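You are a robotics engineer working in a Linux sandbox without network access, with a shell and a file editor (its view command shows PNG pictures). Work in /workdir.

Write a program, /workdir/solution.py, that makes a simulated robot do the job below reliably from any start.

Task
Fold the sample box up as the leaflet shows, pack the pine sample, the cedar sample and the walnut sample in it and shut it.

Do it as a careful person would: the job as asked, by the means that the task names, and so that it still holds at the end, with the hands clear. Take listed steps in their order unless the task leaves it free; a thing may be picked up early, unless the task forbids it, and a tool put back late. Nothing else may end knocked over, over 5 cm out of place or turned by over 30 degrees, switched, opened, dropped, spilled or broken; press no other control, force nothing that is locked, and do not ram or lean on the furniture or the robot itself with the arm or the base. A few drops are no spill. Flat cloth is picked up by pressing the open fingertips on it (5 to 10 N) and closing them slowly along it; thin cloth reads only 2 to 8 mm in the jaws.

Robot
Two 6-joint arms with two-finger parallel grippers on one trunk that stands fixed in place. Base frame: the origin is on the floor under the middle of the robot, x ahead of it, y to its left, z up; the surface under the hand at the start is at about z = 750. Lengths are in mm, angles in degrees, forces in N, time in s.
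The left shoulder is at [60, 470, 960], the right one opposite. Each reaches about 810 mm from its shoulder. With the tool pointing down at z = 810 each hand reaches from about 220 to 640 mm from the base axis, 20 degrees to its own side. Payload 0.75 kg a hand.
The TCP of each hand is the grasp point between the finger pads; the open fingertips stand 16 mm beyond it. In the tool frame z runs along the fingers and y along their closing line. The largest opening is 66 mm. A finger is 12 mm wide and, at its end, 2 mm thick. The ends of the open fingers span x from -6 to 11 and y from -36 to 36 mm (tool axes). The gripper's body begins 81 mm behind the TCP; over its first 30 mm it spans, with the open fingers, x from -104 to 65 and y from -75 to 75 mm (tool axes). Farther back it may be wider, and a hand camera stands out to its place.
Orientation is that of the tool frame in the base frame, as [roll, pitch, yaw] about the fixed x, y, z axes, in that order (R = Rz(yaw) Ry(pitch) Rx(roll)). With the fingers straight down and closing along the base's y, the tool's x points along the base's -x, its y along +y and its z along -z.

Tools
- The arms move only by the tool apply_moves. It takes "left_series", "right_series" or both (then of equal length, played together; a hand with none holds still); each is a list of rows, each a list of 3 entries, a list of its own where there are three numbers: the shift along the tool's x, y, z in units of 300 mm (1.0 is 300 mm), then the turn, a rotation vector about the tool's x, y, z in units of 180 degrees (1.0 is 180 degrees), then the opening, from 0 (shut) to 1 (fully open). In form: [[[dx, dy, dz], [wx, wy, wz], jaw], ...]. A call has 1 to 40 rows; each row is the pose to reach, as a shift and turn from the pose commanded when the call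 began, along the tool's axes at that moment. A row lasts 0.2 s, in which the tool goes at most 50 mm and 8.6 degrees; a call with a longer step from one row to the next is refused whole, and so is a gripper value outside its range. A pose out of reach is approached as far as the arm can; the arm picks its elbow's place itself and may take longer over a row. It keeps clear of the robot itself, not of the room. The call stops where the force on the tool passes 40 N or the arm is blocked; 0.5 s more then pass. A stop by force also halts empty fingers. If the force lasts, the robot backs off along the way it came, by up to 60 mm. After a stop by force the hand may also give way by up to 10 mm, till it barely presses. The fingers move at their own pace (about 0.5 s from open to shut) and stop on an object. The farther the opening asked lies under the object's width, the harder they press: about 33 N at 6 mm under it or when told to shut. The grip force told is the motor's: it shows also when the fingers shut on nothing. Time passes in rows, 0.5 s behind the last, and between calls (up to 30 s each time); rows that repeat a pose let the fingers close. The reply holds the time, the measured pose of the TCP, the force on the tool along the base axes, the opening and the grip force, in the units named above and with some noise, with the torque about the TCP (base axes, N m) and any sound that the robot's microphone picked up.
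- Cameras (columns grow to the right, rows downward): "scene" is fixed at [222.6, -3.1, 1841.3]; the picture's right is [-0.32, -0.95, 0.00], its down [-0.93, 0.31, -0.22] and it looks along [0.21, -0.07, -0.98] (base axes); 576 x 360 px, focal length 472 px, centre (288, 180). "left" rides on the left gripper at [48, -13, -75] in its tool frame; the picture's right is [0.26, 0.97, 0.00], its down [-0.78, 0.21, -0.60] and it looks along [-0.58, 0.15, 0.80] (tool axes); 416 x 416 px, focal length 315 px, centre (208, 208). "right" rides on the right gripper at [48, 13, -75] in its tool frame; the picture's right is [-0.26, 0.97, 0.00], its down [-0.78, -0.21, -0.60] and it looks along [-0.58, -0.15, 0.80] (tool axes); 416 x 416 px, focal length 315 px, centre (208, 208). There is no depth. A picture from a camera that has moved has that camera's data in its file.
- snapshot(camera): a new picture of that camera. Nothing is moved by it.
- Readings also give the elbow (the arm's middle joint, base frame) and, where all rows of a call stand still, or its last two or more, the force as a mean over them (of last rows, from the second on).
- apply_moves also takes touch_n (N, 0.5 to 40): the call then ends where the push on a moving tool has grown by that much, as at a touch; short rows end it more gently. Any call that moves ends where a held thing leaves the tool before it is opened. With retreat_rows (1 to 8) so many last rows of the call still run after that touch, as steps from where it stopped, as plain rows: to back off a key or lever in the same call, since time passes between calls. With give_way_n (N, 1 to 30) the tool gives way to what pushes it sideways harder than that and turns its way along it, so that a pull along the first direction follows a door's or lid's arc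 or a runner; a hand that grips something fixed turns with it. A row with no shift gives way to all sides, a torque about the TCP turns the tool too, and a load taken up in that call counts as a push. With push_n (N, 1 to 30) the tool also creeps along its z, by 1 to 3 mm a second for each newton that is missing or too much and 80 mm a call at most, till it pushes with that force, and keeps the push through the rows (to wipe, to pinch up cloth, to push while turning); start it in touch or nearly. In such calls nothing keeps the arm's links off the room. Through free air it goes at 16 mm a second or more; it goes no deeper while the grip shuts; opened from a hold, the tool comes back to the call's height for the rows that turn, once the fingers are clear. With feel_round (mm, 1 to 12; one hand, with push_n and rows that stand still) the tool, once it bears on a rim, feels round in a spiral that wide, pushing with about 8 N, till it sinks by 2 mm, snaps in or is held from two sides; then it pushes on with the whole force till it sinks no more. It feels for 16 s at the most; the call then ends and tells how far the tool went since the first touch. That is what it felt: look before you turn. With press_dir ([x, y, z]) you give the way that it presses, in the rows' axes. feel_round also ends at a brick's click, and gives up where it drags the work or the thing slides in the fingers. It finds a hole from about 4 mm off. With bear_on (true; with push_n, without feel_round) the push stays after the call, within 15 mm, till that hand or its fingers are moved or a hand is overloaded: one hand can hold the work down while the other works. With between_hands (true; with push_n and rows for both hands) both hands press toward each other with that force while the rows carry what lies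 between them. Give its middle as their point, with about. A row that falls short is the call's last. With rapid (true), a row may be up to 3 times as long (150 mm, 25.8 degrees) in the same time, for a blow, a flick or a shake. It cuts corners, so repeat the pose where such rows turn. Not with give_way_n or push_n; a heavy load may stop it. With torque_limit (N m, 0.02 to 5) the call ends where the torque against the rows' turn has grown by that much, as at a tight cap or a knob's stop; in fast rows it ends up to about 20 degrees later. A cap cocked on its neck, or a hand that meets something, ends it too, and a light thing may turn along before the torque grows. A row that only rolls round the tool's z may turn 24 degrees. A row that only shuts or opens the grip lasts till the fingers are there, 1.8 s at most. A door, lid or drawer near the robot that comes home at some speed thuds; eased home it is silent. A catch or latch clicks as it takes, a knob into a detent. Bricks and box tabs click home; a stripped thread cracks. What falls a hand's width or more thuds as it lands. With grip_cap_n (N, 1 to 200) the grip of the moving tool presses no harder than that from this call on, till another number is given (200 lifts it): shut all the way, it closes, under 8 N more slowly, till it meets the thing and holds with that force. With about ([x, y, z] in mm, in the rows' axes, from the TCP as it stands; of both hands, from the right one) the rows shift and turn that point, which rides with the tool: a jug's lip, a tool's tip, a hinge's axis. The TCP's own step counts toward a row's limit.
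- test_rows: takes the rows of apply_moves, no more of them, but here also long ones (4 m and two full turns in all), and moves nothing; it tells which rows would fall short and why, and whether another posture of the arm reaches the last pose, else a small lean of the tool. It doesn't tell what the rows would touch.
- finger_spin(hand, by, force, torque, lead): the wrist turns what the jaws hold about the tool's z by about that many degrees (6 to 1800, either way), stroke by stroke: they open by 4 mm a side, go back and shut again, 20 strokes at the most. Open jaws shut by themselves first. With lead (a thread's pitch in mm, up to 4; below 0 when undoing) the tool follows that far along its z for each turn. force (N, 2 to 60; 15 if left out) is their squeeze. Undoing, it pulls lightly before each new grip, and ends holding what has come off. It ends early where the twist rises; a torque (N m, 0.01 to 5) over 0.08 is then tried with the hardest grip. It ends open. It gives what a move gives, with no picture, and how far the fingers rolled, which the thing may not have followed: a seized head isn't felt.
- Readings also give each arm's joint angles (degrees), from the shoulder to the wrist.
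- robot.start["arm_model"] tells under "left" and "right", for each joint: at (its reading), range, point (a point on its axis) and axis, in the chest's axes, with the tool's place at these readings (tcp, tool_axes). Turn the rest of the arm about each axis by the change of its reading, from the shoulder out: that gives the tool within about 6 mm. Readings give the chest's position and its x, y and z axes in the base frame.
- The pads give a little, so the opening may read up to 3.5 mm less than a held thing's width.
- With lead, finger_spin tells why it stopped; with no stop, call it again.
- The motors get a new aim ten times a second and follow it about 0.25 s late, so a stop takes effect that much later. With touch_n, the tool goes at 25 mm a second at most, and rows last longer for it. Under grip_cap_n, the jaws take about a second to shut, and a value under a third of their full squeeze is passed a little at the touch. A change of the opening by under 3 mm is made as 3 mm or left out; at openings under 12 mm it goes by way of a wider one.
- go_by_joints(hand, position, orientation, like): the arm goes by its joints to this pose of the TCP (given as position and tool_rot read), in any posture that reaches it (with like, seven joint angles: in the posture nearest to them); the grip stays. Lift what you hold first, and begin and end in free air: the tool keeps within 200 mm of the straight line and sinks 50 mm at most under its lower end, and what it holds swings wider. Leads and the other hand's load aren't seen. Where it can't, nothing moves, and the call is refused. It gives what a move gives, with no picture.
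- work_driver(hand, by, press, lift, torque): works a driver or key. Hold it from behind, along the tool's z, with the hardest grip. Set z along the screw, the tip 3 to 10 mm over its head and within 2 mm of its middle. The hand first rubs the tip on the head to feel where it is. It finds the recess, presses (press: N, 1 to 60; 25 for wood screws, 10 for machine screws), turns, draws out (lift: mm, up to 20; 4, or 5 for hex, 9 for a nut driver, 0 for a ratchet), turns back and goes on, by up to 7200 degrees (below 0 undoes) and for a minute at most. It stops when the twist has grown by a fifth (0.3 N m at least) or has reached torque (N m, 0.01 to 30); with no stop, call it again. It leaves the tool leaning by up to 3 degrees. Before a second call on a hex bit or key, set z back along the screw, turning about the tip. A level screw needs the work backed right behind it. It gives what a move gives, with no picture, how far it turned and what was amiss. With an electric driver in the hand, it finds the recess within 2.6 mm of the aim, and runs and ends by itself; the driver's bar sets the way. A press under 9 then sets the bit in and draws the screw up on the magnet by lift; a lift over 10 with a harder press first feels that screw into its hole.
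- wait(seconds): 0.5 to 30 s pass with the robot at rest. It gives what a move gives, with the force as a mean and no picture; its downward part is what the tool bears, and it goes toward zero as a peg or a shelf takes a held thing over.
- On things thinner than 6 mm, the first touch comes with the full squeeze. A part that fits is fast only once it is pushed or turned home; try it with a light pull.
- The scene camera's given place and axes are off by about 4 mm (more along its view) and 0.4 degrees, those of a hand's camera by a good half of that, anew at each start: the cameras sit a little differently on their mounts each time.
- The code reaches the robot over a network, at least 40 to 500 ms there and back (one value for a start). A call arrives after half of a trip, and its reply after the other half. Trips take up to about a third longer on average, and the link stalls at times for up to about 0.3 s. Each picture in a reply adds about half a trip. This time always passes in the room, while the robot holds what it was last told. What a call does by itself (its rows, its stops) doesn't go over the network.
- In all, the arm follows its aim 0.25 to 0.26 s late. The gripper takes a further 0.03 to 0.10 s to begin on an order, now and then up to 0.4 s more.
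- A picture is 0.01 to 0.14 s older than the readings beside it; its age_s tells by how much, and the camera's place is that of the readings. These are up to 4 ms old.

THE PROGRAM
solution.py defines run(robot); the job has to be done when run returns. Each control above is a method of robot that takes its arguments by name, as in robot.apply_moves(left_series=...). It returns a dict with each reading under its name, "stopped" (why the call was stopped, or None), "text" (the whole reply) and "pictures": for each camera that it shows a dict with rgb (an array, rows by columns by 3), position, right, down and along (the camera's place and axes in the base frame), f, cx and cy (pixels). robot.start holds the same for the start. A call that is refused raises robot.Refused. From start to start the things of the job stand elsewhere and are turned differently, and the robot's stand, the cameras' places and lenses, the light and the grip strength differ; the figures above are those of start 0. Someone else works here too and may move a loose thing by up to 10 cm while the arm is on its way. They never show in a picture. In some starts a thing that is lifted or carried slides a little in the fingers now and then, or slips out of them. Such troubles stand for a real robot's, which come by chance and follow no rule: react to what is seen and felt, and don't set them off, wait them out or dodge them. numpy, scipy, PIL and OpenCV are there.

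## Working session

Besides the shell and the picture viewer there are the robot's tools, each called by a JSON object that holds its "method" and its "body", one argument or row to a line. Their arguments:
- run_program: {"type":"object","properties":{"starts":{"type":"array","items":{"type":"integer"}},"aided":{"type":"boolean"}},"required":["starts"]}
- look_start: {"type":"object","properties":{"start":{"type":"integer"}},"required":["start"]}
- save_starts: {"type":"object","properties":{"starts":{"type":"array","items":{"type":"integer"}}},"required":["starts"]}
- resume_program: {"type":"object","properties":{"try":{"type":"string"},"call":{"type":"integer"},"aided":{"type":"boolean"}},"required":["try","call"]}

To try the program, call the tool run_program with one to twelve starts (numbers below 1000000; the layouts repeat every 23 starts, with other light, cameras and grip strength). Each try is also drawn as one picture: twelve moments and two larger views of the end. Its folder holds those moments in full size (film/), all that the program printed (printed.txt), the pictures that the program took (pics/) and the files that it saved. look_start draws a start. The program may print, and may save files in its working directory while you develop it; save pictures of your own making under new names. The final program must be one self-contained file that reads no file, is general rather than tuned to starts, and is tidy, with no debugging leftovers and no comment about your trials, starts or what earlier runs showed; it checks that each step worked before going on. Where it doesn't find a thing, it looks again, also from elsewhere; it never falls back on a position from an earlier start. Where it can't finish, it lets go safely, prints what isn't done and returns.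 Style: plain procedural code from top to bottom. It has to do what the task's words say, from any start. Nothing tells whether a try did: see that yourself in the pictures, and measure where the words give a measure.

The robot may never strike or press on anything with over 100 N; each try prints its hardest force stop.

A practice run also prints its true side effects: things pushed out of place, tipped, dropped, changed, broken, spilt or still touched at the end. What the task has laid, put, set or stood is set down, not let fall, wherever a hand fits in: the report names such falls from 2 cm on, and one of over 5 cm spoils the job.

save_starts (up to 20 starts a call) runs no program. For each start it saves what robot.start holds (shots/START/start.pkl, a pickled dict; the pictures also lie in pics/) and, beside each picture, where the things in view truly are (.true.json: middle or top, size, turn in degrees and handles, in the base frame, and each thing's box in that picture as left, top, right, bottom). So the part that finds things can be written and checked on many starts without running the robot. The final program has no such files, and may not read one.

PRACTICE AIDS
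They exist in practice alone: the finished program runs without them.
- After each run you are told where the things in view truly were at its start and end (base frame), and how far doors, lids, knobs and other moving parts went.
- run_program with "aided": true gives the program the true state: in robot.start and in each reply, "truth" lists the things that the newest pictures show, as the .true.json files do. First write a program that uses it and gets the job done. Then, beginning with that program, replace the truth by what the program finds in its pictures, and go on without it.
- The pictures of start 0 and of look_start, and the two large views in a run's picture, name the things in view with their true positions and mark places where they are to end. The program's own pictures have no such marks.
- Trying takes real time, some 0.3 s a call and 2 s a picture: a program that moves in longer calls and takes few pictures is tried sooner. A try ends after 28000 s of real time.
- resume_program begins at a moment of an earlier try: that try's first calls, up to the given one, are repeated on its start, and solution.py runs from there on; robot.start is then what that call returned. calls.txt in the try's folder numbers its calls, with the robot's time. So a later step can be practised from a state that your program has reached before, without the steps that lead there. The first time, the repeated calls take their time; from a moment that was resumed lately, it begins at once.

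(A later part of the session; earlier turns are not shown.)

```bash
cd /workdir && cat src/00*.py src/10_arm.py src/15_box.py 2>/dev/null
```

```text
"""Folds the sample box, packs the three wood samples in it and shuts it."""
import itertools
import re
from types import SimpleNamespace

import cv2
import numpy as np
from scipy import ndimage
from scipy.optimize import least_squares
from scipy.spatial import cKDTree
from scipy.spatial.transform import Rotation

TABLE = 750.0
JOINTS = [0, 1, 3, 4, 5, 6]                              # the readings that belong to real joints
SPRING = np.array([82.0, 250, 220, 30, 70, 21])          # N m / rad
LAG = np.radians([0.24, 0.72, 0.52, 0.2, 0.17, 0.35])      # by which friction keeps each joint behind
SAG = np.radians([0.0, 0.16, 0.13, 0.0, 0.0, 0.0])       # per N m of the arm's own weight
OPENING = 66.0

state = SimpleNamespace(robot=None, reply=None, box=np.array([430.0, 20.0, 0.0]), carrying=False, clicks=0,
                        fixed=[], views=[])
hands = {}


class Trouble(Exception):
    """A step did not work."""


# ---------------------------------------------------------------- geometry

def turn(axis, degrees):
    """Rotation matrix about 'x', 'y' or 'z'."""
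    return Rotation.from_euler(axis, degrees, degrees=True).as_matrix()


def spin(vector):
    """Rotation matrix of a rotation vector."""
    return cv2.Rodrigues(np.asarray(vector, float))[0]


def rotvec(matrix):
    return Rotation.from_matrix(matrix).as_rotvec()


def lean(toward, tilt, heading):
    """Tool axes: fingers down, tipped toward an azimuth, with the hand camera looking along the heading."""
    return turn('z', toward) @ turn('y', -tilt) @ turn('z', heading - toward) @ np.diag([-1.0, 1, -1])


def box_frame(box=None):
    x, y, yaw = state.box if box is None else box
    return np.array([x, y, TABLE]), turn('z', yaw)


# ---------------------------------------------------------------- arm model

def forward(hand, q):
    """TCP, tool axes, Jacobian and joint points for the joint angles q."""
    rot, shift, axes, points = np.eye(3), np.zeros(3), [], []
    for axis, point, angle in zip(hand.axes, hand.points, q - hand.zero):
        axes.append(rot @ axis)
        points.append(rot @ point + shift)
        joint = spin(axis * angle)
        shift = shift + rot @ (point - joint @ point)
        rot = rot @ joint
    axes, points, tcp = np.array(axes), np.array(points), rot @ hand.tcp + shift
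    return tcp, rot @ hand.tool, np.vstack([np.cross(axes, tcp - points).T, axes.T]), points


def inverse(hand, tcp, rot, q):
    """Joint angles for a tool pose, found from q on, and what is left of the distance."""
    weight = np.array([1, 1, 1, 200, 200, 200.0])
    for _ in range(60):
        p, r, jacobian, _ = forward(hand, q)
        miss = np.r_[tcp - p, rotvec(rot @ r.T)] * weight
        if np.linalg.norm(miss) < 0.02:
            break
        jacobian = jacobian * weight[:, None]
        step = np.linalg.solve(jacobian.T @ jacobian + 4 * np.eye(6), jacobian.T @ miss)
        q = q + step * min(1, 0.3 / np.abs(step).max())
    return q, np.linalg.norm(miss)


def own_weight(hand, q):
    """Torque of the arm's weight at each joint, in N m."""
    tcp, rot, jacobian, p = forward(hand, q)
    torque = np.zeros(6)
    for centre, mass, last in ((0.4 * p[1] + 0.6 * p[2], 0.8, 1), (0.6 * p[2] + 0.4 * p[4], 0.35, 2),
                               (0.15 * p[2] + 0.85 * p[4], 0.4, 3), (tcp - 125 * rot[:, 2], 0.8, 5)):
        moments = np.cross(centre - p[:last + 1], [0, 0, -9.81e-3 * mass])
        torque[:last + 1] += (moments * jacobian[3:, :last + 1].T).sum(1)
    return torque


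def make_hand(name, start):
    model, chest = start['arm_model'][name], np.array([0, 0, 960.0])
    axes = np.array(model['axis'])[JOINTS]
    u, _, v = np.linalg.svd(np.array(model['tool_axes']).T)
    return SimpleNamespace(
        name=name, sign=1 if name == 'left' else -1, zero=np.radians(model['at'])[JOINTS],
        axes=axes / np.linalg.norm(axes, axis=1)[:, None], points=np.array(model['point'])[JOINTS] + chest,
        tcp=np.array(model['tcp']) + chest, tool=u @ v, limits=np.radians(model['range'])[JOINTS],
        offset=np.zeros(6), mount=np.zeros(6), bias=np.zeros(6), drag=np.zeros(6), order=None, aim=None,
        in_step=False)


def read_pose(hand):
    rot = Rotation.from_euler('xyz', state.reply[hand.name + '_tool_rot'], degrees=True).as_matrix()
    return np.array(state.reply[hand.name + '_position'], float), rot


def read_joints(hand):
    return inverse(hand, *read_pose(hand), np.radians(state.reply[hand.name + '_joint angles'])[JOINTS])[0]


def fingertip(jaw, finger):
    """The end of a finger in tool axes; finger is -1 or 1, or 0 for the point between the two."""
    return np.array([2.8, finger * jaw * OPENING / 2, 16.0])


def tip_now(hand, finger=0):
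    """Where a fingertip truly is, in the box's frame."""
    tcp, rot, _, _ = forward(hand, read_joints(hand) + hand.offset)
    origin, axes = box_frame()
    return (tcp + rot @ fingertip(state.reply[hand.name + '_width'] / OPENING, finger) - origin) @ axes


# ---------------------------------------------------------------- motion

def call(control, **arguments):
    """Calls one of the robot's controls, keeps its readings and counts the clicks that were heard."""
    try:
        reply = getattr(state.robot, control)(**arguments)
    except state.robot.Refused as refusal:
        raise Trouble('%s was refused: %s' % (control, refusal))
    state.clicks += reply['text'].count('click')
    if control != 'snapshot':
        state.reply = reply
    return reply


def room_aim(tip, rot, jaw=0.0, finger=0, push=(0, 0, 0), shut=False):
    """A place for a fingertip, with the force that it is to exert there, in the robot's base frame.

    With shut, the jaws are told to close fully, and jaw is the opening at which the work will stop them.
    """
    return SimpleNamespace(tip=np.array(tip, float), rot=rot, jaw=jaw, finger=finger, push=np.array(push, float),
                           shut=shut)


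def aim(tip, rot, jaw=0.0, finger=0, push=(0, 0, 0), shut=False, box=None):
    """The same, given in the box's frame."""
    origin, axes = box_frame(box)
    return room_aim(origin + axes @ tip, axes @ rot, jaw, finger, axes @ push, shut)


def in_reach(hand, goal):
    """The same aim, with the hand leant toward its shoulder as far as the arm's length asks for."""
    rot = goal.rot
    for _ in range(60):
        wrist = goal.tip - rot @ (fingertip(goal.jaw, goal.finger) + [0, 0, 200]) - hand.points[1]
        if np.linalg.norm(wrist) < min(596, 591 + wrist[2] / 4):
            break
        rot = spin(np.cross(rot[:, 2], wrist) / 60000) @ rot
    return room_aim(goal.tip, rot, goal.jaw, goal.finger, goal.push, goal.shut)


def tip_of(goal, finger):
    return goal.tip + goal.rot @ (fingertip(goal.jaw, finger) - fingertip(goal.jaw, goal.finger))


def between(a, b, share):
    start = tip_of(a, b.finger)
    return room_aim(start + (b.tip - start) * share, a.rot @ spin(rotvec(a.rot.T @ b.rot) * share),
                    a.jaw + (b.jaw - a.jaw) * share, b.finger, a.push + (b.push - a.push) * share, b.shut)


def joints_for(hand, goal, q):
    """The joint readings at which the hand truly is at the goal."""
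    q, miss = inverse(hand, goal.tip - goal.rot @ fingertip(goal.jaw, goal.finger), goal.rot, q + hand.offset)
    if miss > 1:
        raise Trouble('a pose is out of the %s arm\'s reach' % hand.name)
    return q - hand.offset


def order_for(hand, goal, q):
    """The pose to command so that the soft arm, against its weight and friction, rests at q and pushes as asked."""
    jacobian = forward(hand, q)[2]
    lever = goal.rot @ fingertip(goal.jaw, goal.finger)
    torque = (jacobian[:3].T @ goal.push + jacobian[3:].T @ np.cross(lever, goal.push)) / 1000
    return forward(hand, q + torque / SPRING - SAG * own_weight(hand, q) + LAG * hand.drag + hand.bias)[:2]


def adopt_aim(hand):
    """Takes the measured pose as the aim from which the next move begins."""
    tcp, rot, _, _ = forward(hand, read_joints(hand) + hand.offset)
    old = hand.aim or room_aim(tcp, rot, 1.0)
    hand.aim = room_aim(tcp + rot @ fingertip(old.jaw, 0), rot, old.jaw, 0, old.push, old.shut)


def holding_order(hand):
    """The commanded pose after a stop: the one that just bears the arm's weight where it is."""
    q = read_joints(hand)
    return forward(hand, q - SAG * own_weight(hand, q))[:2]


def adopt_pose(hand):
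    adopt_aim(hand)
    hand.order, hand.aim.push, hand.in_step = holding_order(hand), np.zeros(3), False


def move(step=30.0, swing=6.5, rest=0, left=None, right=None, **options):
    """Takes one or both hands through their aims, by at most step mm and swing degrees a row."""
    paths = {name: [in_reach(hands[name], goal) for goal in (path if isinstance(path, list) else [path])]
             for name, path in (('left', left), ('right', right)) if path is not None}
    goals = {name: [hands[name].aim] for name in paths}
    for i in range(max(len(path) for path in paths.values())):
        legs = {name: (goals[name][-1], path[min(i, len(path) - 1)]) for name, path in paths.items()}
        count = max(max(np.linalg.norm(b.tip - tip_of(a, b.finger)) / step, np.linalg.norm(b.push - a.push) / 6,
                        np.degrees(np.linalg.norm(rotvec(a.rot.T @ b.rot))) / swing, 1) for a, b in legs.values())
        count = int(np.ceil(count - 1e-6))
        for name, (a, b) in legs.items():
            goals[name] += [between(a, b, k / count) for k in range(1, count + 1)]
    rows = {}
    for name in paths:
        hand, q = hands[name], read_joints(hands[name])
        rows[name] = []
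        for goal in goals[name][1:] + goals[name][-1:] * rest:
            q, before = joints_for(hand, goal, q), q
            hand.drag = np.clip(hand.drag + (q - before) / np.radians(0.15), -1, 1)
            hand.bias *= np.exp(-np.abs(q - before) / np.radians(12))
            rows[name].append((order_for(hand, goal, q), goal))
    send(rows, **options)


def send(rows, **options):
    """Plays rows of (commanded pose, aim), 40 to a call. Card that slides out between the fingers doesn't end them."""
    while any(rows.values()):
        series = {}
        for name, part in rows.items():
            p0, r0 = hands[name].order
            series[name + '_series'] = [[list((p - p0) @ r0 / 300), list(rotvec(r0.T @ r) / np.pi),
                                         0.0 if goal.shut else float(goal.jaw)] for (p, r), goal in part[:40]]
        call('apply_moves', **series, **options, **({'rapid': True} if too_long(series) else {}))
        for name, part in rows.items():
            hands[name].order, hands[name].aim = part[:40][-1]
        trace(rows)
        stop, played = state.reply['stopped'], 40
        if stop and 'left the tool' in stop and not state.carrying:
            count = max(len(part) for part in rows.values())
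            played = min(int(re.search(r'row (\d+)', state.reply['text']).group(1)), count - 1)
            for name, hand in hands.items():
                rows.setdefault(name, [(hand.order, hand.aim)] * count)
                hand.order, hand.in_step = holding_order(hand), False
        elif stop:
            for hand in hands.values():
                adopt_pose(hand)
            raise Trouble('a move was stopped: %s' % stop)
        for name in rows:
            if name + ' hand out of reach' in state.reply['text']:
                adopt_pose(hands[name])
                raise Trouble('the %s hand fell short of a pose' % name)
        rows = {name: part[played:] for name, part in rows.items()}


def too_long(series):
    for rows in series.values():
        shifts = np.diff([[0, 0, 0]] + [row[0] for row in rows], axis=0) * 300
        turns = Rotation.from_rotvec(np.array([[0, 0, 0]] + [row[1] for row in rows]) * np.pi)
        if np.linalg.norm(shifts, axis=1).max() > 49 or np.degrees((turns[:-1].inv() * turns[1:]).magnitude()).max() > 8.5:
            return True
    return False


def settle(*names, within=1.5, tries=4):
    """In free air, corrects the hands until their fingertips are where they were aimed."""
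    for _ in range(tries):
        todo = {}
        for name in names:
            hand, q = hands[name], read_joints(hands[name])
            miss = joints_for(hand, hand.aim, q) - q
            if np.linalg.norm(forward(hand, q)[2][:3] @ miss) > within:
                hand.bias += miss * np.where(miss * hand.drag > 0, 0.9, 0.3)
                todo[name] = hand.aim
        if not todo:
            break
        move(**todo)


def posture(hand, goal):
    """The joint readings for a goal with the elbow up and the wrist unwound."""
    facing = np.arctan2(hand.sign * 470 - goal.tip[1], goal.tip[0] - 60) * hand.sign
    heading = np.arctan2(-goal.rot[1, 0], -goal.rot[0, 0])
    roll = (heading * hand.sign + facing + np.pi) % (2 * np.pi) - np.pi
    return joints_for(hand, goal, np.array([facing, 0.4, 1.5, 0, 1.2, roll]))


def travel(name, goal):
    """Goes by the joints, through free air; this also tells the program which pose is commanded."""
    hand = hands[name]
    q = posture(hand, goal)
    hand.drag, hand.bias = np.sign(q - read_joints(hand)), np.zeros(6)
    tcp, rot = order_for(hand, goal, q)
    call('go_by_joints', hand=name, position=list(tcp), like=list(np.degrees(np.insert(q, 2, 0))),
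         orientation=list(Rotation.from_matrix(rot).as_euler('xyz', degrees=True)))
    hand.order, hand.aim, hand.in_step = (tcp, rot), goal, True
    trace({name: 0})


def unwind(name):
    """In free air, rolls a hand back by a quarter turn if its wrist is wound far."""
    hand, q = hands[name], read_joints(hands[name])
    if abs(q[5]) > np.radians(100):
        q[5] -= np.sign(q[5]) * np.pi / 2
        move(**{name: room_aim(hand.aim.tip + [0, 0, 50], forward(hand, q + hand.offset)[1], hand.aim.jaw)}, swing=8)


# ---------------------------------------------------------------- the box

# panel: (the panel that it hangs on, the direction in which it lies when flat, how far out its crease runs)
PANELS = {
    'far side': ('floor', 0, 86.5), 'near side': ('floor', 180, 86.5),
    'far front ear': ('far side', -90, 88), 'near front ear': ('near side', -90, 88),
    'far back ear': ('far side', 90, 88), 'near back ear': ('near side', 90, 88),
    'front wall': ('floor', -90, 91.5), 'wall top': ('front wall', -90, 142.6), 'inner wall': ('wall top', -90, 149.5),
    'back wall': ('floor', 90, 91.5), 'lid': ('back wall', 90, 142.6), 'flap': ('lid', 90, 316),
    'far wing': ('lid', 0, 81.6), 'near wing': ('lid', 180, 81.6)}
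SIDES = {1: 'far', -1: 'near'}
ENDS = {1: 'back', -1: 'front'}

# how far each panel is folded, in degrees; the narrow wall top is taken to be folded as far as the inner wall
folds = {panel: 0.0 for panel in PANELS if panel != 'wall top'}


def ray(angle):
    """Unit vectors along and across a direction in a plane."""
    along = np.array([np.cos(np.radians(angle)), np.sin(np.radians(angle))])
    return along, np.array([-along[1], along[0]])


def all_frames(angles):
    """For each panel, the shift and turn that take its points from the flat blank to their place in the box's frame."""
    frames = {'floor': (np.zeros(3), np.eye(3))}
    for panel, (parent, outward, distance) in PANELS.items():
        out, axis = ray(outward)
        angle = np.radians(angles.get(panel, angles['inner wall']))
        hinge, fold = np.array([*out * distance, 1.5]), spin(np.array([*-axis, 0]) * angle)
        origin, axes = frames[parent]
        frames[panel] = origin + axes @ (hinge - fold @ hinge), axes @ fold
    return frames


def panel_frame(panel, angles):
    return all_frames(angles)[panel]


def on_panel(panel, point, angle=None):
    """Where a point of the flat blank is; angle, a number for this panel or a dict for several, overrides the folds."""
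    changes = angle if isinstance(angle, dict) else {} if angle is None else {panel: angle}
    origin, axes = panel_frame(panel, {**folds, **changes})
    return origin + np.asarray(point, float) @ axes.T
```

```bash
cd /workdir && cat src/20_see.py src/25_track.py
```

```text
# ---------------------------------------------------------------- pictures of the flat blank

def mirrored(lines):
    return lines + [((-b[0], b[1]), (-a[0], a[1])) for a, b in lines]


def along_lines(lines):
    """Points along lines on the blank's upper face, with the normal to the right of each line."""
    points, normals = [], []
    for a, b in np.array(lines, float):
        length = np.linalg.norm(b - a)
        way = (b - a) / length
        for distance in np.linspace(2, length - 2, max(2, int(length / 3))):
            points.append([*(a + way * distance), 3.0])
            normals.append([way[1], -way[0], 0.0])
    return np.array(points), np.array(normals)


HALF_OUTLINE = [(0, -198), (81, -198), (83, -149), (88, -147), (126, -147), (135.5, -127), (137.3, -89), (137.3, 89),
                (135.5, 127), (126, 147), (84, 147), (100, 159), (125.2, 195), (125.2, 292), (83, 309), (77, 317),
                (66, 358.5), (0, 358.5)]
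OUTLINE = np.array(HALF_OUTLINE + [(-x, y) for x, y in HALF_OUTLINE[::-1]])
RIMS = along_lines(mirrored([
    ((0, -198), (29, -198)), ((33, -201), (64, -201)), ((80.8, -198), (82.8, -150)), ((91, -147), (125, -147)),
    ((125.7, -146.4), (136, -126.3)), ((135.5, -126), (135.5, -91)), ((137.3, -88), (137.3, 88)),
    ((135.5, 91), (135.5, 126)), ((136, 126.3), (125.7, 146.4)), ((125, 146.8), (100, 146.8)),
    ((125.1, 195), (125.1, 292)), ((125.5, 292), (83, 309)), ((76.9, 316.7), (65.9, 358.7)), ((66, 358.5), (0, 358.5))]))
CREASES = along_lines([((-80, y), (80, y)) for y in (91.6, 142.7, 315.7)] + [((-25, -91.8), (25, -91.8))] + mirrored([
    ((86.4, -85), (86.4, 85)), ((81.8, 150), (81.8, 305)), ((92, 88), (132, 88)), ((92, -87.5), (132, -87.5)),
    ((33, -84.7), (64, -84.7)), ((88.5, -140), (88.5, -95)), ((88.3, 95), (88.3, 140))]))


def take_view(name):
    """A hand camera's picture, as lightness and redness, with what is needed to tell where it was taken from."""
    hand = hands[name]
    picture = call('snapshot', camera=name)['pictures'][name]
    smooth = ndimage.gaussian_filter(picture['rgb'].astype(float), (0.8, 0.8, 0)) + 4
    light = np.log(smooth.sum(2))
    u, _, v = np.linalg.svd(np.array([picture['right'], picture['down'], picture['along']]).T)
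    tcp, rot = read_pose(hand)
    return SimpleNamespace(
        hand=hand, q=read_joints(hand), width=state.reply[name + '_width'], place=(np.array(picture['position']) - tcp) @ rot, axes=rot.T @ u @ v,
        f=picture['f'], centre=np.array([picture['cx'], picture['cy']]) - 0.5, rgb=smooth, light=light,
        red=np.log(smooth[..., 0] / smooth[..., 2]), clear=(light > np.percentile(light, 75) - 0.75).astype(float))


def camera_of(view, box=None, offset=None, mount=None):
    """The camera's place and axes in the box's frame."""
    offset = view.hand.offset if offset is None else offset
    mount = view.hand.mount if mount is None else mount
    tcp, rot, _, _ = forward(view.hand, view.q + offset)
    origin, axes = box_frame(box)
    return (tcp + rot @ (view.place + mount[:3]) - origin) @ axes, axes.T @ rot @ spin(mount[3:]) @ view.axes


def project(view, camera, points):
    local = (points - camera[0]) @ camera[1]
    return local[..., :2] / np.maximum(local[..., 2:], 1) * view.f + view.centre


def sample(image, pixels):
    return ndimage.map_coordinates(image, [pixels[..., 1], pixels[..., 0]], order=1)


def match_outline(view, camera, span, turns):
    """The shift and turn of the blank, from where it is thought to lie, at which its rim fits the picture best."""
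    cell, n = 2.0, int(span / 2)
    xs, ys = np.arange(-230 - span, 230 + span, cell), np.arange(-250 - span, 410 + span, cell)
    grid = np.stack([*np.meshgrid(xs, ys), np.full((len(ys), len(xs)), 2.0)], -1)
    pixels = project(view, camera, grid)
    clear = (sample(ndimage.minimum_filter(view.clear, 5), pixels) > 0.99).astype(np.float32)
    red = sample(view.red, pixels).astype(np.float32)
    mean = cv2.blur(red * clear, (13, 13)) / (cv2.blur(clear, (13, 13)) + 1e-3)
    contrast = np.clip((red - mean) / 0.06, -1, 1) * clear
    best = (-np.inf, None)
    for yaw in turns:
        inside = np.zeros(clear.shape, np.uint8)
        corners = (OUTLINE @ turn('z', yaw)[:2, :2].T - [xs[0], ys[0]]) / cell
        cv2.fillPoly(inside, [np.int32(corners * 16)], 1, shift=4)
        inside = inside.astype(np.float32)
        score = cv2.matchTemplate(contrast, (inside - cv2.blur(inside, (13, 13)))[n:-n, n:-n], cv2.TM_CCORR)
        row, column = np.unravel_index(score.argmax(), score.shape)
        if score.max() > best[0]:
            best = score.max(), np.array([(column - n) * cell, (row - n) * cell, yaw])
    return best


def find_lines(view, camera, reach):
    """Points of the flat blank's rim and creases, the pixels where they are seen, and the lines' normals there."""
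    found = []
    across = np.arange(-reach - 4, reach + 4.01, 0.25)
    for (points, normals), is_rim in ((RIMS, True), (CREASES, False)):
        points = points.copy()
        if is_rim:
            points[((camera[0] - points) * normals).sum(1) > 0, 2] = 0
        pixels = project(view, camera, points[:, None] + normals[:, None] * across[None, :, None])
        clear = sample(view.clear, pixels)
        profile = ndimage.uniform_filter1d(sample(view.red if is_rim else view.light, pixels), 3, axis=0)
        if is_rim:
            mean = ndimage.uniform_filter1d(profile, 13, axis=1)
            strength = (mean[:, 10:-22] - mean[:, 22:-10]) / 0.08
        else:
            mean = ndimage.uniform_filter1d(profile, 7, axis=1)
            strength = (np.minimum(profile[:, :-32], profile[:, 32:]) - mean[:, 16:-16]) / 0.02
        peak = strength.argmax(1)
        good = (clear.mean(1) > 0.85) & (clear[:, 0] > 0.9) & (clear[:, -1] > 0.9)
        good &= (strength.max(1) > 1) & (peak > 0) & (peak < strength.shape[1] - 1)
        way = project(view, camera, points + np.cross(normals, [0, 0, 1])) - project(view, camera, points)
        way = way[:, ::-1] * [-1, 1] / (np.linalg.norm(way, axis=1)[:, None] + 1e-9)
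        found.append((points[good], pixels[np.arange(len(peak)), peak + 16][good], way[good]))
    return [np.concatenate(part) for part in zip(*found)]


def line_misses(view, camera, lines):
    return ((project(view, camera, lines[0]) - lines[1]) * lines[2]).sum(1)


def lock_on_blank(view, span=50, turns=range(-8, 9, 2)):
    """The camera pose, free of the arm's readings, from which the flat blank looks as it does in the view."""
    camera = camera_of(view)
    x, y, yaw = match_outline(view, camera, span, turns)[1]
    camera = (camera[0] - [x, y, 0]) @ turn('z', yaw), turn('z', -yaw) @ camera[1]
    for reach in (10, 7, 5, 4, 3):
        lines = find_lines(view, camera, reach)

        def misses(change):
            moved = camera[0] + change[:3], spin(change[3:]) @ camera[1]
            return np.r_[line_misses(view, moved, lines), change[:3] * 0.05, change[3:] * 10]
        change = least_squares(misses, np.zeros(6), loss='cauchy', f_scale=reach / 4, x_scale=[3] * 3 + [0.01] * 3).x
        camera = camera[0] + change[:3], spin(change[3:]) @ camera[1]
    view.lines = find_lines(view, camera, 2.5)
    view.fit = np.sum(np.abs(line_misses(view, camera, view.lines)) < 1)
    return camera


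def solve_arms(views):
    """Fits the joints' zero errors, the cameras' seats and the blank's place to the lines seen."""
    spread = np.r_[np.radians([0.5, 0.5, 0.5, 3, 1.5, 4]), 1.5, 1.5, 3.5, np.radians([0.25] * 3)]
    start = state.box.copy()

    def parts(x, name):
        values = x[3:15] * spread if name == 'left' else x[15:27] * spread
        return values[:6], values[6:]

    def misses(x):
        return np.concatenate([line_misses(v, camera_of(v, start + x[:3], *parts(x, v.hand.name)), v.lines)
                               for v in views] + [x[3:] * 3, x[:3] * 0.01])
    x = least_squares(misses, np.zeros(27), loss='soft_l1', f_scale=3).x
    x = least_squares(misses, x, loss='cauchy', f_scale=2).x
    state.box = start + x[:3]
    for name, hand in hands.items():
        hand.offset, hand.mount = parts(x, name)


def view_aim(name, target, distance, rot):
    """The aim at which a hand's camera looks from a distance at a point of the table."""
    sign = hands[name].sign
    camera = np.array([*target, TABLE]) - rot @ [-0.58, 0.15 * sign, 0.8] * distance
    return room_aim(camera + rot @ (fingertip(1, 0) - [48, -13 * sign, -75]), rot, 1.0)


# ---------------------------------------------------------------- pictures of the partly folded box

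def both_halves(half):
    return half + [(-x, y) for x, y in half[::-1]]


def shapes_of_panels():
    shapes = {'floor': both_halves([(86.5, -91.5), (86.5, 91.5)]),
              'front wall': both_halves([(87.5, -142.6), (87.5, -91.5)]),
              'wall top': both_halves([(83, -149.5), (83, -142.6)]),
              'inner wall': both_halves([(80.8, -198), (82.8, -149.5)]),
              'back wall': both_halves([(87.5, 91.5), (87.5, 142.6)]),
              'lid': both_halves([(81.6, 142.6), (81.6, 316)]), 'flap': both_halves([(77, 316), (66, 358.5)])}
    ear = [(88.7, 88), (135.5, 88), (135.5, 127), (125.6, 146.8), (88.7, 146.8)]
    for name, corners in (('side', [(86.5, -88), (137.3, -88), (137.3, 88), (86.5, 88)]), ('back ear', ear),
                          ('front ear', [(x, -y) for x, y in ear[::-1]]),
                          ('wing', [(81.6, 149), (100, 159), (110, 173), (125.2, 195), (125.2, 292), (81.6, 309.5)])):
        shapes['far ' + name], shapes['near ' + name] = corners, [(-x, y) for x, y in corners[::-1]]
    return {name: np.array(shapes[name], float) for name in ['floor', *PANELS]}


def edges_of_panels():
    """Points along the panels' edges; hinge tells which crease a point lies on, 0 for a cut edge."""
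    rows = []
    for index, (name, corners) in enumerate(SHAPES.items()):
        for a, b in zip(corners, np.roll(corners, -1, axis=0)):
            length = np.linalg.norm(b - a)
            hinge = [k for k, (panel, (parent, outward, distance)) in enumerate(PANELS.items(), 1)
                     if name in (panel, parent) and np.allclose([a, b] @ ray(outward)[0], distance)]
            count = max(1, round(length / (9 if hinge else 5)))
            for share in (np.arange(count) + 0.5) / count:
                rows.append([index, sum(hinge), length / count, *(a + (b - a) * share), *(b - a) / length])
    rows = np.array(rows)
    flat = np.zeros((len(rows), 1))
    return SimpleNamespace(panel=rows[:, 0].astype(int), hinge=rows[:, 1].astype(int), length=rows[:, 2],
                           point=np.c_[rows[:, 3:5], flat], way=np.c_[rows[:, 5:7], flat])


def map_of_panels():
    """Which panel lies at each square millimetre of the flat blank."""
    labels = np.full((600, 300), -1, np.int16)
    for index, corners in enumerate(SHAPES.values()):
        cv2.fillPoly(labels, [np.int32(corners + [150, 220])], index)
    return labels


SHAPES = shapes_of_panels()
EDGES = edges_of_panels()
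PANEL_MAP = map_of_panels()
DIRECTIONS = 12


def add_edge_maps(view):
    """How strong and how clear an edge of each direction is at each pixel, and where the own fingers hide the view."""
    x, y = np.meshgrid(*[np.arange(-8, 9.0)] * 2)
    strengths, clear = [], []
    for angle in np.arange(DIRECTIONS) * 180 / DIRECTIONS:
        along, across = [x * v[0] + y * v[1] for v in ray(angle)]
        kernel = across * np.exp(-across ** 2 / 0.9 - along ** 2 / 14)
        kernel /= (kernel * across).sum()
        strength = np.hypot(cv2.filter2D(view.light, -1, kernel), 2 * cv2.filter2D(view.red, -1, kernel))
        peak = cv2.dilate(strength, np.uint8((np.abs(along) < 0.8) & (np.abs(across) < 2.2)))
        strengths.append(strength)
        clear.append(strength ** 2 / (strength ** 2 + 0.022 ** 2) * (strength / (peak + 1e-6)) ** 2)
    view.strength, view.edge = np.float32(strengths), np.float32(clear)
    view.near_edge = np.array([cv2.GaussianBlur(cv2.dilate(m, np.ones((3, 3))), (0, 0), 0.7) for m in view.edge])
    view.camera, view.change = camera_of(view), np.zeros(6)
    view.free = np.pad(np.ones(np.subtract(view.light.shape, 8), np.uint8), 4)
    lens = view.place + view.hand.mount[:3], spin(view.hand.mount[3:]) @ view.axes
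    for side in (-1, 1):
        finger = [(2.8 + x * (6 + 0.31 * back), side * (view.width / 2 + y), 17 - back)
                  for back in (0, 30, 62) for x in (-1, 1) for y in (-1, 4 + 0.42 * back)]
        cv2.fillConvexPoly(view.free, cv2.convexHull(np.int32(project(view, lens, np.array(finger)))), 0)
    view.card = np.float32(np.clip((view.red - np.percentile(view.red[view.clear > 0], 15) - 0.18) / 0.1, -1, 1) * view.free)


def pose_box(angles):
    """The panels' frames, and the edge points with their directions and the panels' normals, at the given folds."""
    frames = all_frames(angles)
    origins, axes = np.array([f[0] for f in frames.values()]), np.array([f[1] for f in frames.values()])
    own = axes[EDGES.panel]
    bent = np.array([True] + [abs(angles.get(panel, angles['inner wall'])) > 30 for panel in PANELS])
    return SimpleNamespace(origins=origins, axes=axes, normal=own[:, :, 2], shown=bent[EDGES.hinge],
                           point=origins[EDGES.panel] + np.einsum('nij,nj->ni', own, EDGES.point),
                           way=np.einsum('nij,nj->ni', own, EDGES.way))


def edges_in_view(view, camera, box):
    """For the outer and the inner face of the card: the edge points' pixels, and which of them can be seen."""
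    points = np.array([box.point, box.point + 3 * box.normal])
    toward = camera[0] - box.point
    inner = (toward * box.normal).sum(1) > 1.5
    cut = (EDGES.hinge == 0) & ((toward * np.cross(box.way, box.normal)).sum(1) > 0)
    seen = np.array([~inner | cut, (inner | cut) & (EDGES.hinge == 0)]) & box.shown
    eye = np.einsum('pj,pjk->pk', camera[0] - box.origins, box.axes)[:, None]
    ends = (points[seen] - box.origins[:, None]) @ box.axes
    share = (ends[..., 2] - 1.5) / (ends[..., 2] - eye[..., 2] + 1e-9)
    hit = np.clip(ends + (eye - ends) * share[..., None] + [150, 220, 0], 0, [299, 599, 0]).astype(int)
    index = np.arange(len(SHAPES))[:, None]
    hides = (share > 0.003) & (share < 1) & (PANEL_MAP[hit[..., 1], hit[..., 0]] == index)
    seen[seen] = ~(hides & (np.array([EDGES.panel] * 2)[seen] != index)).any(0)
    pixels = project(view, camera, points)
    cell = np.clip(pixels.round().astype(int), 0, len(view.free) - 1)
    way = project(view, camera, box.point + box.way) - pixels[0]
    size = np.linalg.norm(way, axis=1) + 1e-9
    return SimpleNamespace(
        points=points, pixels=pixels, seen=seen & (view.free[cell[..., 1], cell[..., 0]] > 0),
        direction=np.int64(np.arctan2(way[:, 1], way[:, 0]) / np.pi * DIRECTIONS + DIRECTIONS + 0.5) % DIRECTIONS,
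        across=way[:, ::-1] * [-1, 1] / size[:, None], weight=size * EDGES.length)


def read_maps(maps, direction, pixels):
    direction = np.broadcast_to(direction, pixels.shape[:-1])
    return ndimage.map_coordinates(maps, [direction, pixels[..., 1], pixels[..., 0]], order=1)


def agreement(views, angles, panels=None):
    """How many pixels of edge the folds put into the pictures, and how many of them meet an edge there.

    Edges that fall on one another count once.
    """
    box, length, met = pose_box(angles), 0, 0
    chosen = np.isin(EDGES.panel, [list(SHAPES).index(panel) for panel in panels]) if panels else True
    for view in views:
        edges = edges_in_view(view, view.camera, box)
        face, index = np.nonzero(edges.seen & chosen)
        pixels, across, weight = edges.pixels[face, index], edges.across[index], edges.weight[index]
        i, j = cKDTree(pixels).query_pairs(12, output_type='ndarray').T
        gap = pixels[j] - pixels[i]
        shared = (np.abs((across[i] * across[j]).sum(1)) > 0.94) * np.maximum(0, 1 - np.hypot(*gap.T) / 12)
        shared *= np.clip(5 - np.abs((gap * across[i]).sum(1)), 0, 1)
        crowd = weight + np.bincount(i, shared * weight[j], len(index)) + np.bincount(j, shared * weight[i], len(index))
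        weight = weight / np.maximum(1, crowd / 12)
        length, met = length + weight.sum(), met + weight @ read_maps(view.near_edge, edges.direction[index], pixels)
    return length, met


def card_covered(views, angles):
    """The area of card, less that of bare table, which the box covers in the pictures at the given folds."""
    frames, area = all_frames(angles), 0
    for view in views:
        cover = np.zeros(view.card.shape, np.uint8)
        for corners, (origin, axes) in zip(SHAPES.values(), frames.values()):
            pixels = project(view, view.camera, origin + corners @ axes[:, :2].T + 1.5 * axes[:, 2])
            cv2.fillPoly(cover, [np.int32(np.clip(pixels, -2000, 2000) * 8)], 1, shift=3)
        area += cv2.mean(view.card, cover)[0] * cv2.countNonZero(cover)
    return area


def scan_folds(views, choices):
    """Sets the folds to the one of the choices that fits the pictures best."""
    scores = [np.dot(agreement(views, {**folds, **choice}), [-0.4, 1]) + 0.08 * card_covered(views, {**folds, **choice})
              for choice in choices]
    folds.update(choices[np.argmax(scores)])


def scan_place(views, panels, span, turns, cell):
    """Moves the box's place to where the given panels fit the pictures best."""
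    box = pose_box(folds)
    chosen = np.isin(EDGES.panel, [list(SHAPES).index(panel) for panel in panels]) & (EDGES.hinge == 0)
    steps = np.arange(-span, span + 1, cell)
    shifts = np.stack(np.meshgrid(steps, steps, [0]), -1).reshape(-1, 1, 3)
    scores = np.zeros((len(turns), len(shifts)))
    for view in views:
        camera = camera_of(view)
        edges = edges_in_view(view, camera, box)
        face, index = [part[::2] for part in np.nonzero(edges.seen & chosen)]
        maps = np.array([cv2.GaussianBlur(cv2.dilate(m, np.ones((3, 3))), (0, 0), cell / 2) for m in view.edge])
        maps = (maps - np.array([cv2.blur(m, (25, 25)) for m in maps])) * view.free
        for score, yaw in zip(scores, turns):
            pixels = project(view, camera, edges.points[face, index] @ turn('z', yaw).T + shifts)
            column, row = np.clip(pixels + 0.5, 0, len(view.free) - 1).astype(int).T
            direction = (edges.direction[index] - round(yaw / 180 * DIRECTIONS)) % DIRECTIONS
            score += edges.weight[index] @ maps[direction[:, None], row, column]
    best, shift = np.unravel_index(scores.argmax(), scores.shape)
    state.box = state.box + [*(box_frame()[1] @ shifts[shift, 0])[:2], turns[best]]


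def match_edges(view, box, reach, chosen):
    """Edge points of the model, and for each the pixel and the normal of the picture's edge that lies by it."""
    edges = edges_in_view(view, view.camera, box)
    index = np.nonzero(edges.seen.any(0) & chosen)[0]
    steps = np.arange(-reach, reach + 0.01, 0.25)
    pixels = edges.pixels[:, index, None] + edges.across[index, None] * steps[:, None]
    strength = read_maps(view.strength, edges.direction[index, None], pixels)
    strength = (np.sqrt(strength) * edges.seen[:, index, None]).sum(0) / edges.seen[:, index].sum(0)[:, None]
    peak = strength.argmax(1)
    good = (strength.max(1) > 0.13) & (peak > 0) & (peak < len(steps) - 1)
    index = index[good]
    return index, edges.pixels[0, index] + edges.across[index] * steps[peak[good], None], edges.across[index]


def fit_box(views, shown, panels, reaches):
    """Fits the panels' folds, and a small correction of each camera's pose, to the edges of those shown."""
    chosen = np.isin(EDGES.panel, [list(SHAPES).index(panel) for panel in shown])
    start = np.array([folds[panel] for panel in panels])

    def apply(x):
        folds.update(zip(panels, start + x[6 * len(views):]))
        for view, change in zip(views, x[:6 * len(views)].reshape(-1, 6)):
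            place, axes = camera_of(view)
            twist = spin(change[3:] / 300)
            view.camera = twist @ place + change[:3], twist @ axes
        return pose_box(folds)

    def misses(x):
        box = apply(x)
        return np.concatenate([((project(view, view.camera, box.point[index]) - pixels) * across).sum(1)
                               for view, (index, pixels, across) in zip(views, matches)] + [x * stiffness])

    stiffness = np.r_[[0.1, 0.1, 0.5, 0.5, 0.5, 0.1] * len(views), [0.15] * len(panels)]
    x = np.r_[np.concatenate([view.change for view in views]), start * 0]
    for reach in reaches:
        box = apply(x)
        matches = [match_edges(view, box, reach, chosen) for view in views]
        x = least_squares(misses, x, loss='cauchy', f_scale=reach / 3, diff_step=1e-4, max_nfev=8).x
    apply(x)
    for view, change in zip(views, x[:6 * len(views)].reshape(-1, 6)):
        view.change = change


def share_seen(views, panels=None):
    """The share of the panels' edges that is found in the pictures."""
    length, met = agreement(views, folds, panels)
    return met / (length + 30)


def adopt_place(views):
    """Moves the box's place by what the cameras' corrections have in common."""
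    change = np.mean([view.change for view in views], axis=0)
    state.box = state.box - [*(box_frame()[1] @ change[:3])[:2], np.degrees(change[5] / 300)]
    for view in views:
        view.change = view.change - change * [1, 1, 0, 0, 0, 1]
        place, axes = camera_of(view)
        twist = spin(view.change[3:] / 300)
        view.camera = twist @ place + view.change[:3], twist @ axes


def spread(choices):
    """All combinations of the folds that are listed for each panel."""
    return [dict(zip(choices, angles)) for angles in itertools.product(*choices.values())]


def track_box(views, guesses, span, turns):
    """Finds the box's place and folds in the pictures. Each guess lists folds that the last step may have left."""
    changed = {panel for guess in guesses for panel in guess[0]}

    def moved(panel):
        return panel != 'floor' and (panel in changed or moved(PANELS[panel][0]))

    steady = [panel for panel in SHAPES if not moved(panel)]
    scan_place(views, steady, span, turns, 2 if span < 40 else 4)
    for view in views:
        view.camera, view.change = camera_of(view), np.zeros(6)
    fit_box(views, steady, [], (5, 3))
    for guess in guesses:
        scan_folds(views, guess)
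    loose = [panel for panel in folds if (panel in changed or abs(folds[panel]) > 5) and panel not in state.fixed]
    for panel in loose:
        scan_folds(views, spread({panel: folds[panel] + np.arange(-16, 17, 2)}))
    fit_box(views, list(SHAPES), loose, (4, 3, 2))
    adopt_place(views)
    return share_seen(views)


def view_poses(shift):
    """Aims from which both hands' cameras see the box between the fingers."""
    box = np.clip(state.box, [370, 0, -12], [420, 96, 5])
    roll = turn('y', 7 - shift / 5)
    if state.fixed:
        left = aim((-50 - shift, 300, 370), roll @ lean(-80, -8, -80), 1, box=box)
    else:
        left = aim((5 - shift, 215, 280), roll @ lean(-90, -3, -90), 1, box=box)
    return dict(left=left, right=aim((5 - shift, -200, 270), roll @ lean(90, 8, 90), 1, box=box))


def look(*guesses):
    """Brings the box's place and folds up to date. Where it is not as expected, searches widely and looks again."""
    place, angles = state.box.copy(), dict(folds)
    for name in hands:
        unwind(name)
    for shift in (0, 0, 40, 80):
        move(**view_poses(shift), step=40, swing=8)
        for name, hand in hands.items():
            if not hand.in_step:
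                travel(name, hand.aim)
        views = [take_view(name) for name in hands]
        for view in views:
            add_edge_maps(view)
        share = track_box(views, guesses, 20, range(-6, 7))
        record('look', share)
        if share > 0.72:
            state.views = views
            return
        state.box = place
        folds.update(angles)
        wide = track_box(views, guesses, 130, range(-39, 40, 3))
        log('wide', wide, state.box)
        if wide > 0.6:
            place = state.box
        state.box = place
        folds.update(angles)
    raise Trouble('the box was not found')
```

```bash
cd /workdir && cat src/30_cal.py src/40_fold.py
```

```text
# ---------------------------------------------------------------- finding and placing the blank

def aside(name):
    sign = hands[name].sign
    return room_aim([330, 400 * sign, 960], lean(0, 0, -20 * sign), 1.0)


def place_from(view, camera):
    """Sets the box's place so that the view, which was matched from the given camera pose, agrees with the arm."""
    seen = camera_of(view)
    yaw = np.degrees(rotvec(seen[1] @ camera[1].T)[2])
    shift = box_frame()[1] @ (seen[0] - turn('z', yaw) @ camera[0])
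    start = state.box + [shift[0], shift[1], yaw]
    state.box = least_squares(lambda box: line_misses(view, camera_of(view, box), view.lines), start,
                              loss='cauchy', f_scale=2).x


def find_blank():
    """Finds the flat blank anywhere before the robot, from another viewpoint if need be."""
    for name, target, heading in (('left', (440, 60), -80), ('left', (440, 140), -10), ('right', (440, -20), 10),
                                  ('right', (440, 40), 80)):
        move(**{name: view_aim(name, target, 420, lean(heading, 0, heading))}, step=40, swing=8)
        view = take_view(name)
        place_from(view, lock_on_blank(view, 170, range(-60, 61, 3)))
        log('blank', view.fit, state.box)
        if view.fit > 150:
            return
        state.box = np.array([440.0, 20, 0])
        move(**{name: aside(name)}, step=40, swing=8)
    raise Trouble('the flat box was not found')


def calibrate():
    """Looks at the flat blank with each hand from several postures, and so learns the arms' errors.

    Tells whether the pictures agree with one another.
    """
    views = []
    for name, spot in (('left', 140), ('right', -60)):
        sign = hands[name].sign
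        origin, axes = box_frame()
        target = np.clip((origin + axes[:, 1] * spot)[:2], [390, -200], [460, 200])
        for distance, toward, tilt, heading in ((330, -50, 5, -90), (280, 20, 35, -140), (280, 130, 12, -50),
                                                (300, -50, 5, 0), (280, -110, 35, 40)):
            move(**{name: view_aim(name, target, distance, lean(toward * sign, tilt, heading * sign))}, step=40, swing=8)
            views.append(take_view(name))
            lock_on_blank(views[-1], 60, range(-12, 13, 2))
        move(**{name: aside(name)}, step=40, swing=8)
    log([int(v.fit) for v in views])
    solve_arms(views)
    for view in views:
        view.lines = find_lines(view, camera_of(view), 2.5)
    solve_arms(views)
    fits = [np.sum(np.abs(line_misses(v, camera_of(v), v.lines)) < 1) for v in views]
    log('calibration', np.array(fits))
    log([(np.degrees(h.offset), h.mount[:3], np.degrees(h.mount[3:])) for h in hands.values()], state.box)
    return np.sort(fits)[1] > 60


def slide_box(new):
    """Presses on the lid and the floor with both hands and draws the box toward a new place."""
    floor = -60 if folds['far side'] < 20 else -30

    def spots(left, right, force=0, box=None):
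        return dict(left=aim((0, 200, left), lean(-70, 0, -70), 1, push=(0, 0, -force), box=box),
                    right=aim((0, floor, right), lean(70, 25, 70), 1, push=(0, 0, -force), box=box))

    beyond = state.box + (new - state.box) / 0.8
    move(**spots(100, 100))
    move(**spots(40, 40))
    move(**spots(-2, 0, 3), step=10)
    left, right = [tip_now(hand)[2] for hand in hands.values()]
    move(**spots(left, right, 5, beyond), step=6, swing=2)
    move(**spots(100, 100, 0, beyond), step=15)
    state.box = np.array(new, float)


def place_box(place):
    """Brings the box to a place where both hands reach the parts that are folded next."""
    for slack in [(10, 12, 4)] + [(6, 6, 2.5)] * 4 + [(10, 12, 4)] * 4:
        miss = place - state.box
        if np.all(np.abs(miss) < slack):
            return
        if state.fixed:
            shift_box(place)
        else:
            slide_box(state.box + miss * min(1, 60 / np.linalg.norm(miss * [1, 1, 3])))
        look()
    raise Trouble('the box could not be slid into place')


TRAY_PLACE = np.array([416.0, 86, 0])
WING_PLACE = np.array([407.0, 60, 10])
PACK_PLACE = np.array([396.0, 40, 0])
SLOTS = {'pine': 38, 'cedar': -38, 'walnut': 0}


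# ---------------------------------------------------------------- folding

def raised(goal, height):
    """The same aim higher up, without its push."""
    return room_aim(goal.tip + [0, 0, height], goal.rot, goal.jaw, goal.finger, shut=goal.shut)


def pause(seconds):
    call('wait', seconds=seconds)


def hold_down(name, spot, force=14, swing=0):
    """Presses the box's floor to the table with a hand's shut fingers; swing turns the hand out of the other's way."""
    rot = lean(-90, 24, swing - 90) if name == 'left' else lean(82, 35, swing + 82)
    goal = aim((*spot, 5), rot, push=(0, 0, -6))
    move(**{name: raised(goal, 95)})
    move(**{name: [raised(goal, 10), goal]}, step=20)
    bear(name, (0, 0, -force))


def bear(name, push):
    """Makes a hand that is in touch with the box push with this force from where it is."""
    hand = hands[name]
    hand.drag[:] = 0
    adopt_aim(hand)
    move(**{name: room_aim(hand.aim.tip, hand.aim.rot, hand.aim.jaw, 0, box_frame()[1] @ push, hand.aim.shut)})


def let_off(name, height=90):
    """Takes the push off a hand and lifts it straight up from where it is."""
    hand = hands[name]
    adopt_aim(hand)
    move(**{name: [raised(hand.aim, 1), raised(hand.aim, 12), raised(hand.aim, height)]})


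def rim_aim(name, crease, outward, rot):
    """For a panel that lies flat: makes aims for the outer finger by its distance out from the crease and height."""
    axes = turn('z', outward)
    finger = 1 if rot[:, 1] @ axes[:, 0] > 0 else -1
    corner = 4.7 * abs(rot[2, 0])

    def at(out, z, push=(0, 0), jaw=1.0):
        return aim([*crease, 0] + axes @ [out, 0, z + corner], rot, jaw, finger, axes @ [push[0], 0, push[1]])

    def where():
        out, _, z = (tip_now(hands[name], finger) - [*crease, 0]) @ axes
        return np.array([out, z - corner])
    return at, where


def prise(name, at, where, length, push, lift, top):
    """Lifts a panel that lies flat by the friction on its edge, so that it stays a little off the table."""
    def on_edge(angle):
        along, across = ray(angle)
        return at(*(along * length - across * 2), -push * along + across * lift * min(1, angle / 33))

    move(**{name: at(length + 8, 85)})
    move(**{name: [at(length + 8, 10), at(length + 8, 0, (0, -4))]}, step=20)
    move(**{name: [at(length, 0, (-4, -4)), at(length, 0, (-push, -3))]}, step=4, rest=1)
    move(**{name: [on_edge(angle) for angle in np.linspace(5, top, 9)]}, rest=15)
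    log('rim', where(), np.hypot(*where()))
    move(**{name: [at(*(ray(top * 0.7)[0] * length), (-4, 0)), at(length + 3, 20), at(length + 9, 12)]}, step=8)


def fold_side(side):
    """Raises the far (1) or near (-1) side and folds it over so far that it springs back to upright."""
    line, tilt = (5, 31) if side == 1 else (-25, 12)
    crease, outward = (86.5 * side, line), 90 - 90 * side
    at, where = rim_aim('left', crease, outward, turn('y', 13 * side) @ lean(-90, tilt, -90))
    over = rim_aim('left', crease, outward, turn('y', 10 * side) @ lean(-90, 33, -90))[0]

    def behind(angle):
        along, across = ray(angle)
        place = [0, 1.5] - across * 1.5 + (along * 51 - ray(76)[0] * 10 if angle < 76 else along * 41)
        return (at if angle < 85 else over)(*place, ray(max(150, 90 + angle))[0] * np.interp(angle, [125, 150], [3, 10]),
                  np.interp(angle, [50, 110], [1, 0.55]))

    move(left=aim((140 * side, 130, 110), lean(-90, tilt - 5, -90), 1))
    hold_down('right', (-40 if side == 1 else 46, line), swing=20 if side == 1 else 0)
    bear('right', (5 * side, 0, -21))
    if folds[SIDES[side] + ' side'] < 14:
        prise('left', at, where, 51, 13, 7, 38)
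    else:
        move(left=[at(59, 90), at(59, 12)], step=20)
    move(left=[at(59, 0, (0, -2)), at(49, 0, (-3, -1))], step=6)
    angle = 158
    move(left=[behind(a) for a in np.linspace(16, angle, 18)])
    for _ in range(4):
        out, z = where()
        reached = np.degrees(np.arctan2(z - 1.5, out) + 1.5 / np.hypot(out, z))
        log('angle', angle, reached)
        if reached > 154.5 + 1.5 * side:
            break
        angle += min(158 + 1.5 * side - reached, 8)
        move(left=behind(angle))
    pause(7)
    move(left=[over(-20, 38, jaw=0.55), over(-5, 44, jaw=0.55), over(12, 46, jaw=0.55), at(14, 90, jaw=0.55)], step=12)
    let_off('right')


def side_grip(name, side, jaw=None, z=22, roll=1):
    """A hand's aim for holding a side upright from above. At the near side it is rolled round, to leave room."""
    toward = -90 * hands[name].sign
    tilt = {('left', 1): 30, ('left', -1): 19, ('right', 1): 35, ('right', -1): 22}[name, side]
    rot = turn('y', 1 if side == 1 else -4) @ lean(toward, tilt, toward * side * roll)
    out = 25 * np.cos(np.radians(folds[SIDES[side] + ' side'])) if jaw else 2
    y = 46 if name == 'left' else -76 if folds[SIDES[side] + ' front ear'] < 30 else -46
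    return aim((side * (86.5 + out), y, z), rot, jaw or 0.045, shut=not jaw)


def take_side(name, side):
    """Takes hold of a side and presses the box down by it."""
    if side == -1:
        move(**{name: side_grip(name, side, 0.65, 150, 0)}, swing=8)
    move(**{name: side_grip(name, side, 0.65, 95)}, swing=8)
    move(**{name: side_grip(name, side, 0.65)}, step=20)
    settle(name)
    move(**{name: side_grip(name, side)}, rest=2)
    check_grip(name)
    bear(name, (0, 0, -14))


def check_grip(name):
    if not 0.7 < state.reply[name + '_width'] < 14:
        raise Trouble('the %s hand missed the card' % name)


def leave_side(name, side):
    bear(name, (0, 0, 0))
    move(**{name: side_grip(name, side, 0.5)}, rest=2)
    move(**{name: side_grip(name, side, 0.5, 95)}, step=20)


def fold_ear(side, end):
    """Holds a side upright, and pushes its back (1) or front (-1) ear in so far that it springs back to square."""
    name, holder = ('left', 'right')[::end]
    wall, ear = SIDES[side] + ' side', '%s %s ear' % (SIDES[side], ENDS[end])
    tilt = {(1, 1): 22, (-1, 1): 7, (1, -1): 32, (-1, -1): 16}[side, end]
    rot = lean(-90 * end, tilt, -90 * end)
    outer = 1 if rot[0, 1] * side > 0 else -1

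    def behind(angle, gap):
        rolled = turn('y', side * np.interp(angle, [50, 120], [14, -5])) @ rot
        place = on_panel(ear, (np.interp(angle, [45, 110], [99, 116]) * side, 127 * end, -gap), angle)
        return aim(place, rolled, np.interp(angle, [100, 135], [0.8, 0]), outer)

    take_side(holder, side)
    folds[wall] = 86
    move(**{name: raised(behind(folds[ear], 14), 70)})
    move(**{name: behind(folds[ear], 14)}, step=20)
    move(**{name: [behind(a, np.interp(a, [0, 90], [0, 5])) for a in np.linspace(folds[ear], 158, 15)]})
    pause(7)
    away = aim(on_panel(ear, (116 * side, 127 * end, -10), 75), rot)
    move(**{name: [behind(140, 5), aim(on_panel(ear, (116 * side, 127 * end, -6), 110), rot), away, raised(away, 60)]}, step=15)
    leave_side(holder, side)


def astride(inside, outside, push=(0, 0)):
    """The right hand's aim with one fingertip inside the front wall and one outside, each given as (y, z)."""
    span = np.subtract(inside, outside)
    tilt = np.degrees(np.arctan2(span[1], span[0]))
    rot = turn('x', tilt) @ lean(0, np.interp(tilt, [0, 20], [13, 0]), 0)
    return aim((0, *inside), rot, min(1, np.hypot(*span) / OPENING), 1, (0, *push))


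def raise_front():
    """Takes the inner wall by its faces, and lifts the front wall by it."""
    at, where = rim_aim('right', (0, -146), -90, lean(90, 16, 0))
    hold_down('left', (0, 68))
    bear('left', (0, -4, -20))
    prise('right', at, where, 52, 10, 5, 60)

    def under(wall, bend, jaw, lift=0, shut=False):
        angles = {'front wall': wall, 'inner wall': bend / 2}
        push = lift * np.array([0, *ray(90 - wall)[0]])
        return aim(on_panel('inner wall', (0, -165, 0), angles), lean(90, max(15, 90 - wall - bend), 0), jaw, -1, push, shut)

    rot = lean(90, 35, 0)
    move(right=[aim((0, -210, 7), rot, 0.7, -1), aim((0, -170, 8), rot, 0.7, -1), under(0, 55, 0.7)], step=10)
    move(right=under(0, 55, 0.3))
    move(right=under(0, 55, 0.045, shut=True), rest=2)
    check_grip('right')
    move(right=[under(a, min(55, 75 - a), 0.045, 4, True) for a in range(5, 46, 5)])
    move(right=under(45, 30, 0.6, 2), rest=1)
    move(right=[under(a, 30, 1, 2) for a in (55, 65, 75)] + [under(86, 30, 1, 1), under(88, 55, 1, 1)], step=8)
    pause(5)
    move(right=[under(70, 40, 1), aim((0, -135, 75), lean(90, 15, 0), 1, -1), aim((0, -135, 125), lean(90, 15, 0), 1, -1)], step=15)
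    let_off('left')


def roll_front():
    """Rolls the inner wall over the ears and draws it in against them."""
    rot = lean(90, 25, 0)
    if folds['inner wall'] < 35:
        move(right=[aim((0, y, z), rot, 1, 1) for y, z in ((-172, 125), (-172, 70))])
        move(right=[aim((0, y, z), rot, 1, 1, (0, 1, -1))
                    for y, z in ((-138, 62), (-118, 69), (-100, 74), (-86, 75), (-74, 72))], step=8)
        move(right=[aim((0, y, z), rot, 1, 1, (0, 0, -3)) for y, z in ((-67, 64), (-63, 54))], step=6)
        move(right=astride((-61, 44), (-104, 24), (0, -4)), step=6)
    else:
        move(right=[astride((-130, 150), (-175, 102)), astride((-112, 95), (-157, 47))])
        move(right=[astride((-88, 76), (-131, 26)), astride((-54, 74), (-97, 24), (2, 0)),
                    astride((-50, 58), (-96, 22), (2, -2)), astride((-57, 42), (-96, 21), (0, -3))], step=8)
    move(right=[astride((-63, 31), (-97, 20), (-1, -5)), astride((-66, 18), (-97, 18), (0, -3)),
                astride((-63, 9), (-99, 14), (0, -1))], step=5, rest=1)
    move(right=[astride((-72, 10), (-97, 13)), astride((-80, 11), (-95, 13))], step=4, rest=1)


def lock_front():
    """Rolls the front wall over, and slides a light pinch down on it till the tabs click into the floor."""
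    def pinch(z, force=0):
        return aim((0, -88, z), lean(0, 13, 0), 0.14, 0, (0, 0, -force), True)

    hold_down('left', (0, 74), 20)
    roll_front()
    move(right=pinch(16), rest=2)
    move(right=pinch(16), rest=5, grip_cap_n=8)
    move(right=[pinch(14, 8), pinch(11, 10)], step=2, rest=2)
    if state.clicks < 2:
        move(right=pinch(8, 14), step=2, rest=4)
    log('clicks', state.clicks)
    let_off('left', 75)
    move(right=astride((-74, 14), (-102, 14)), rest=2, grip_cap_n=200)
    move(right=[astride((-60, 40), (-112, 34)), astride((-60, 100), (-120, 80))], step=15)
    if state.clicks > 1:
        top = aim((0, -86, 54), lean(90, 15, 90), 1, push=(0, 0, -4))
        move(right=[raised(top, 40), raised(top, 12)], swing=8)
        settle('right')
        move(right=top, step=4)
        bear('right', (0, 0, -18))
        pause(3)
        let_off('right', 50)
```

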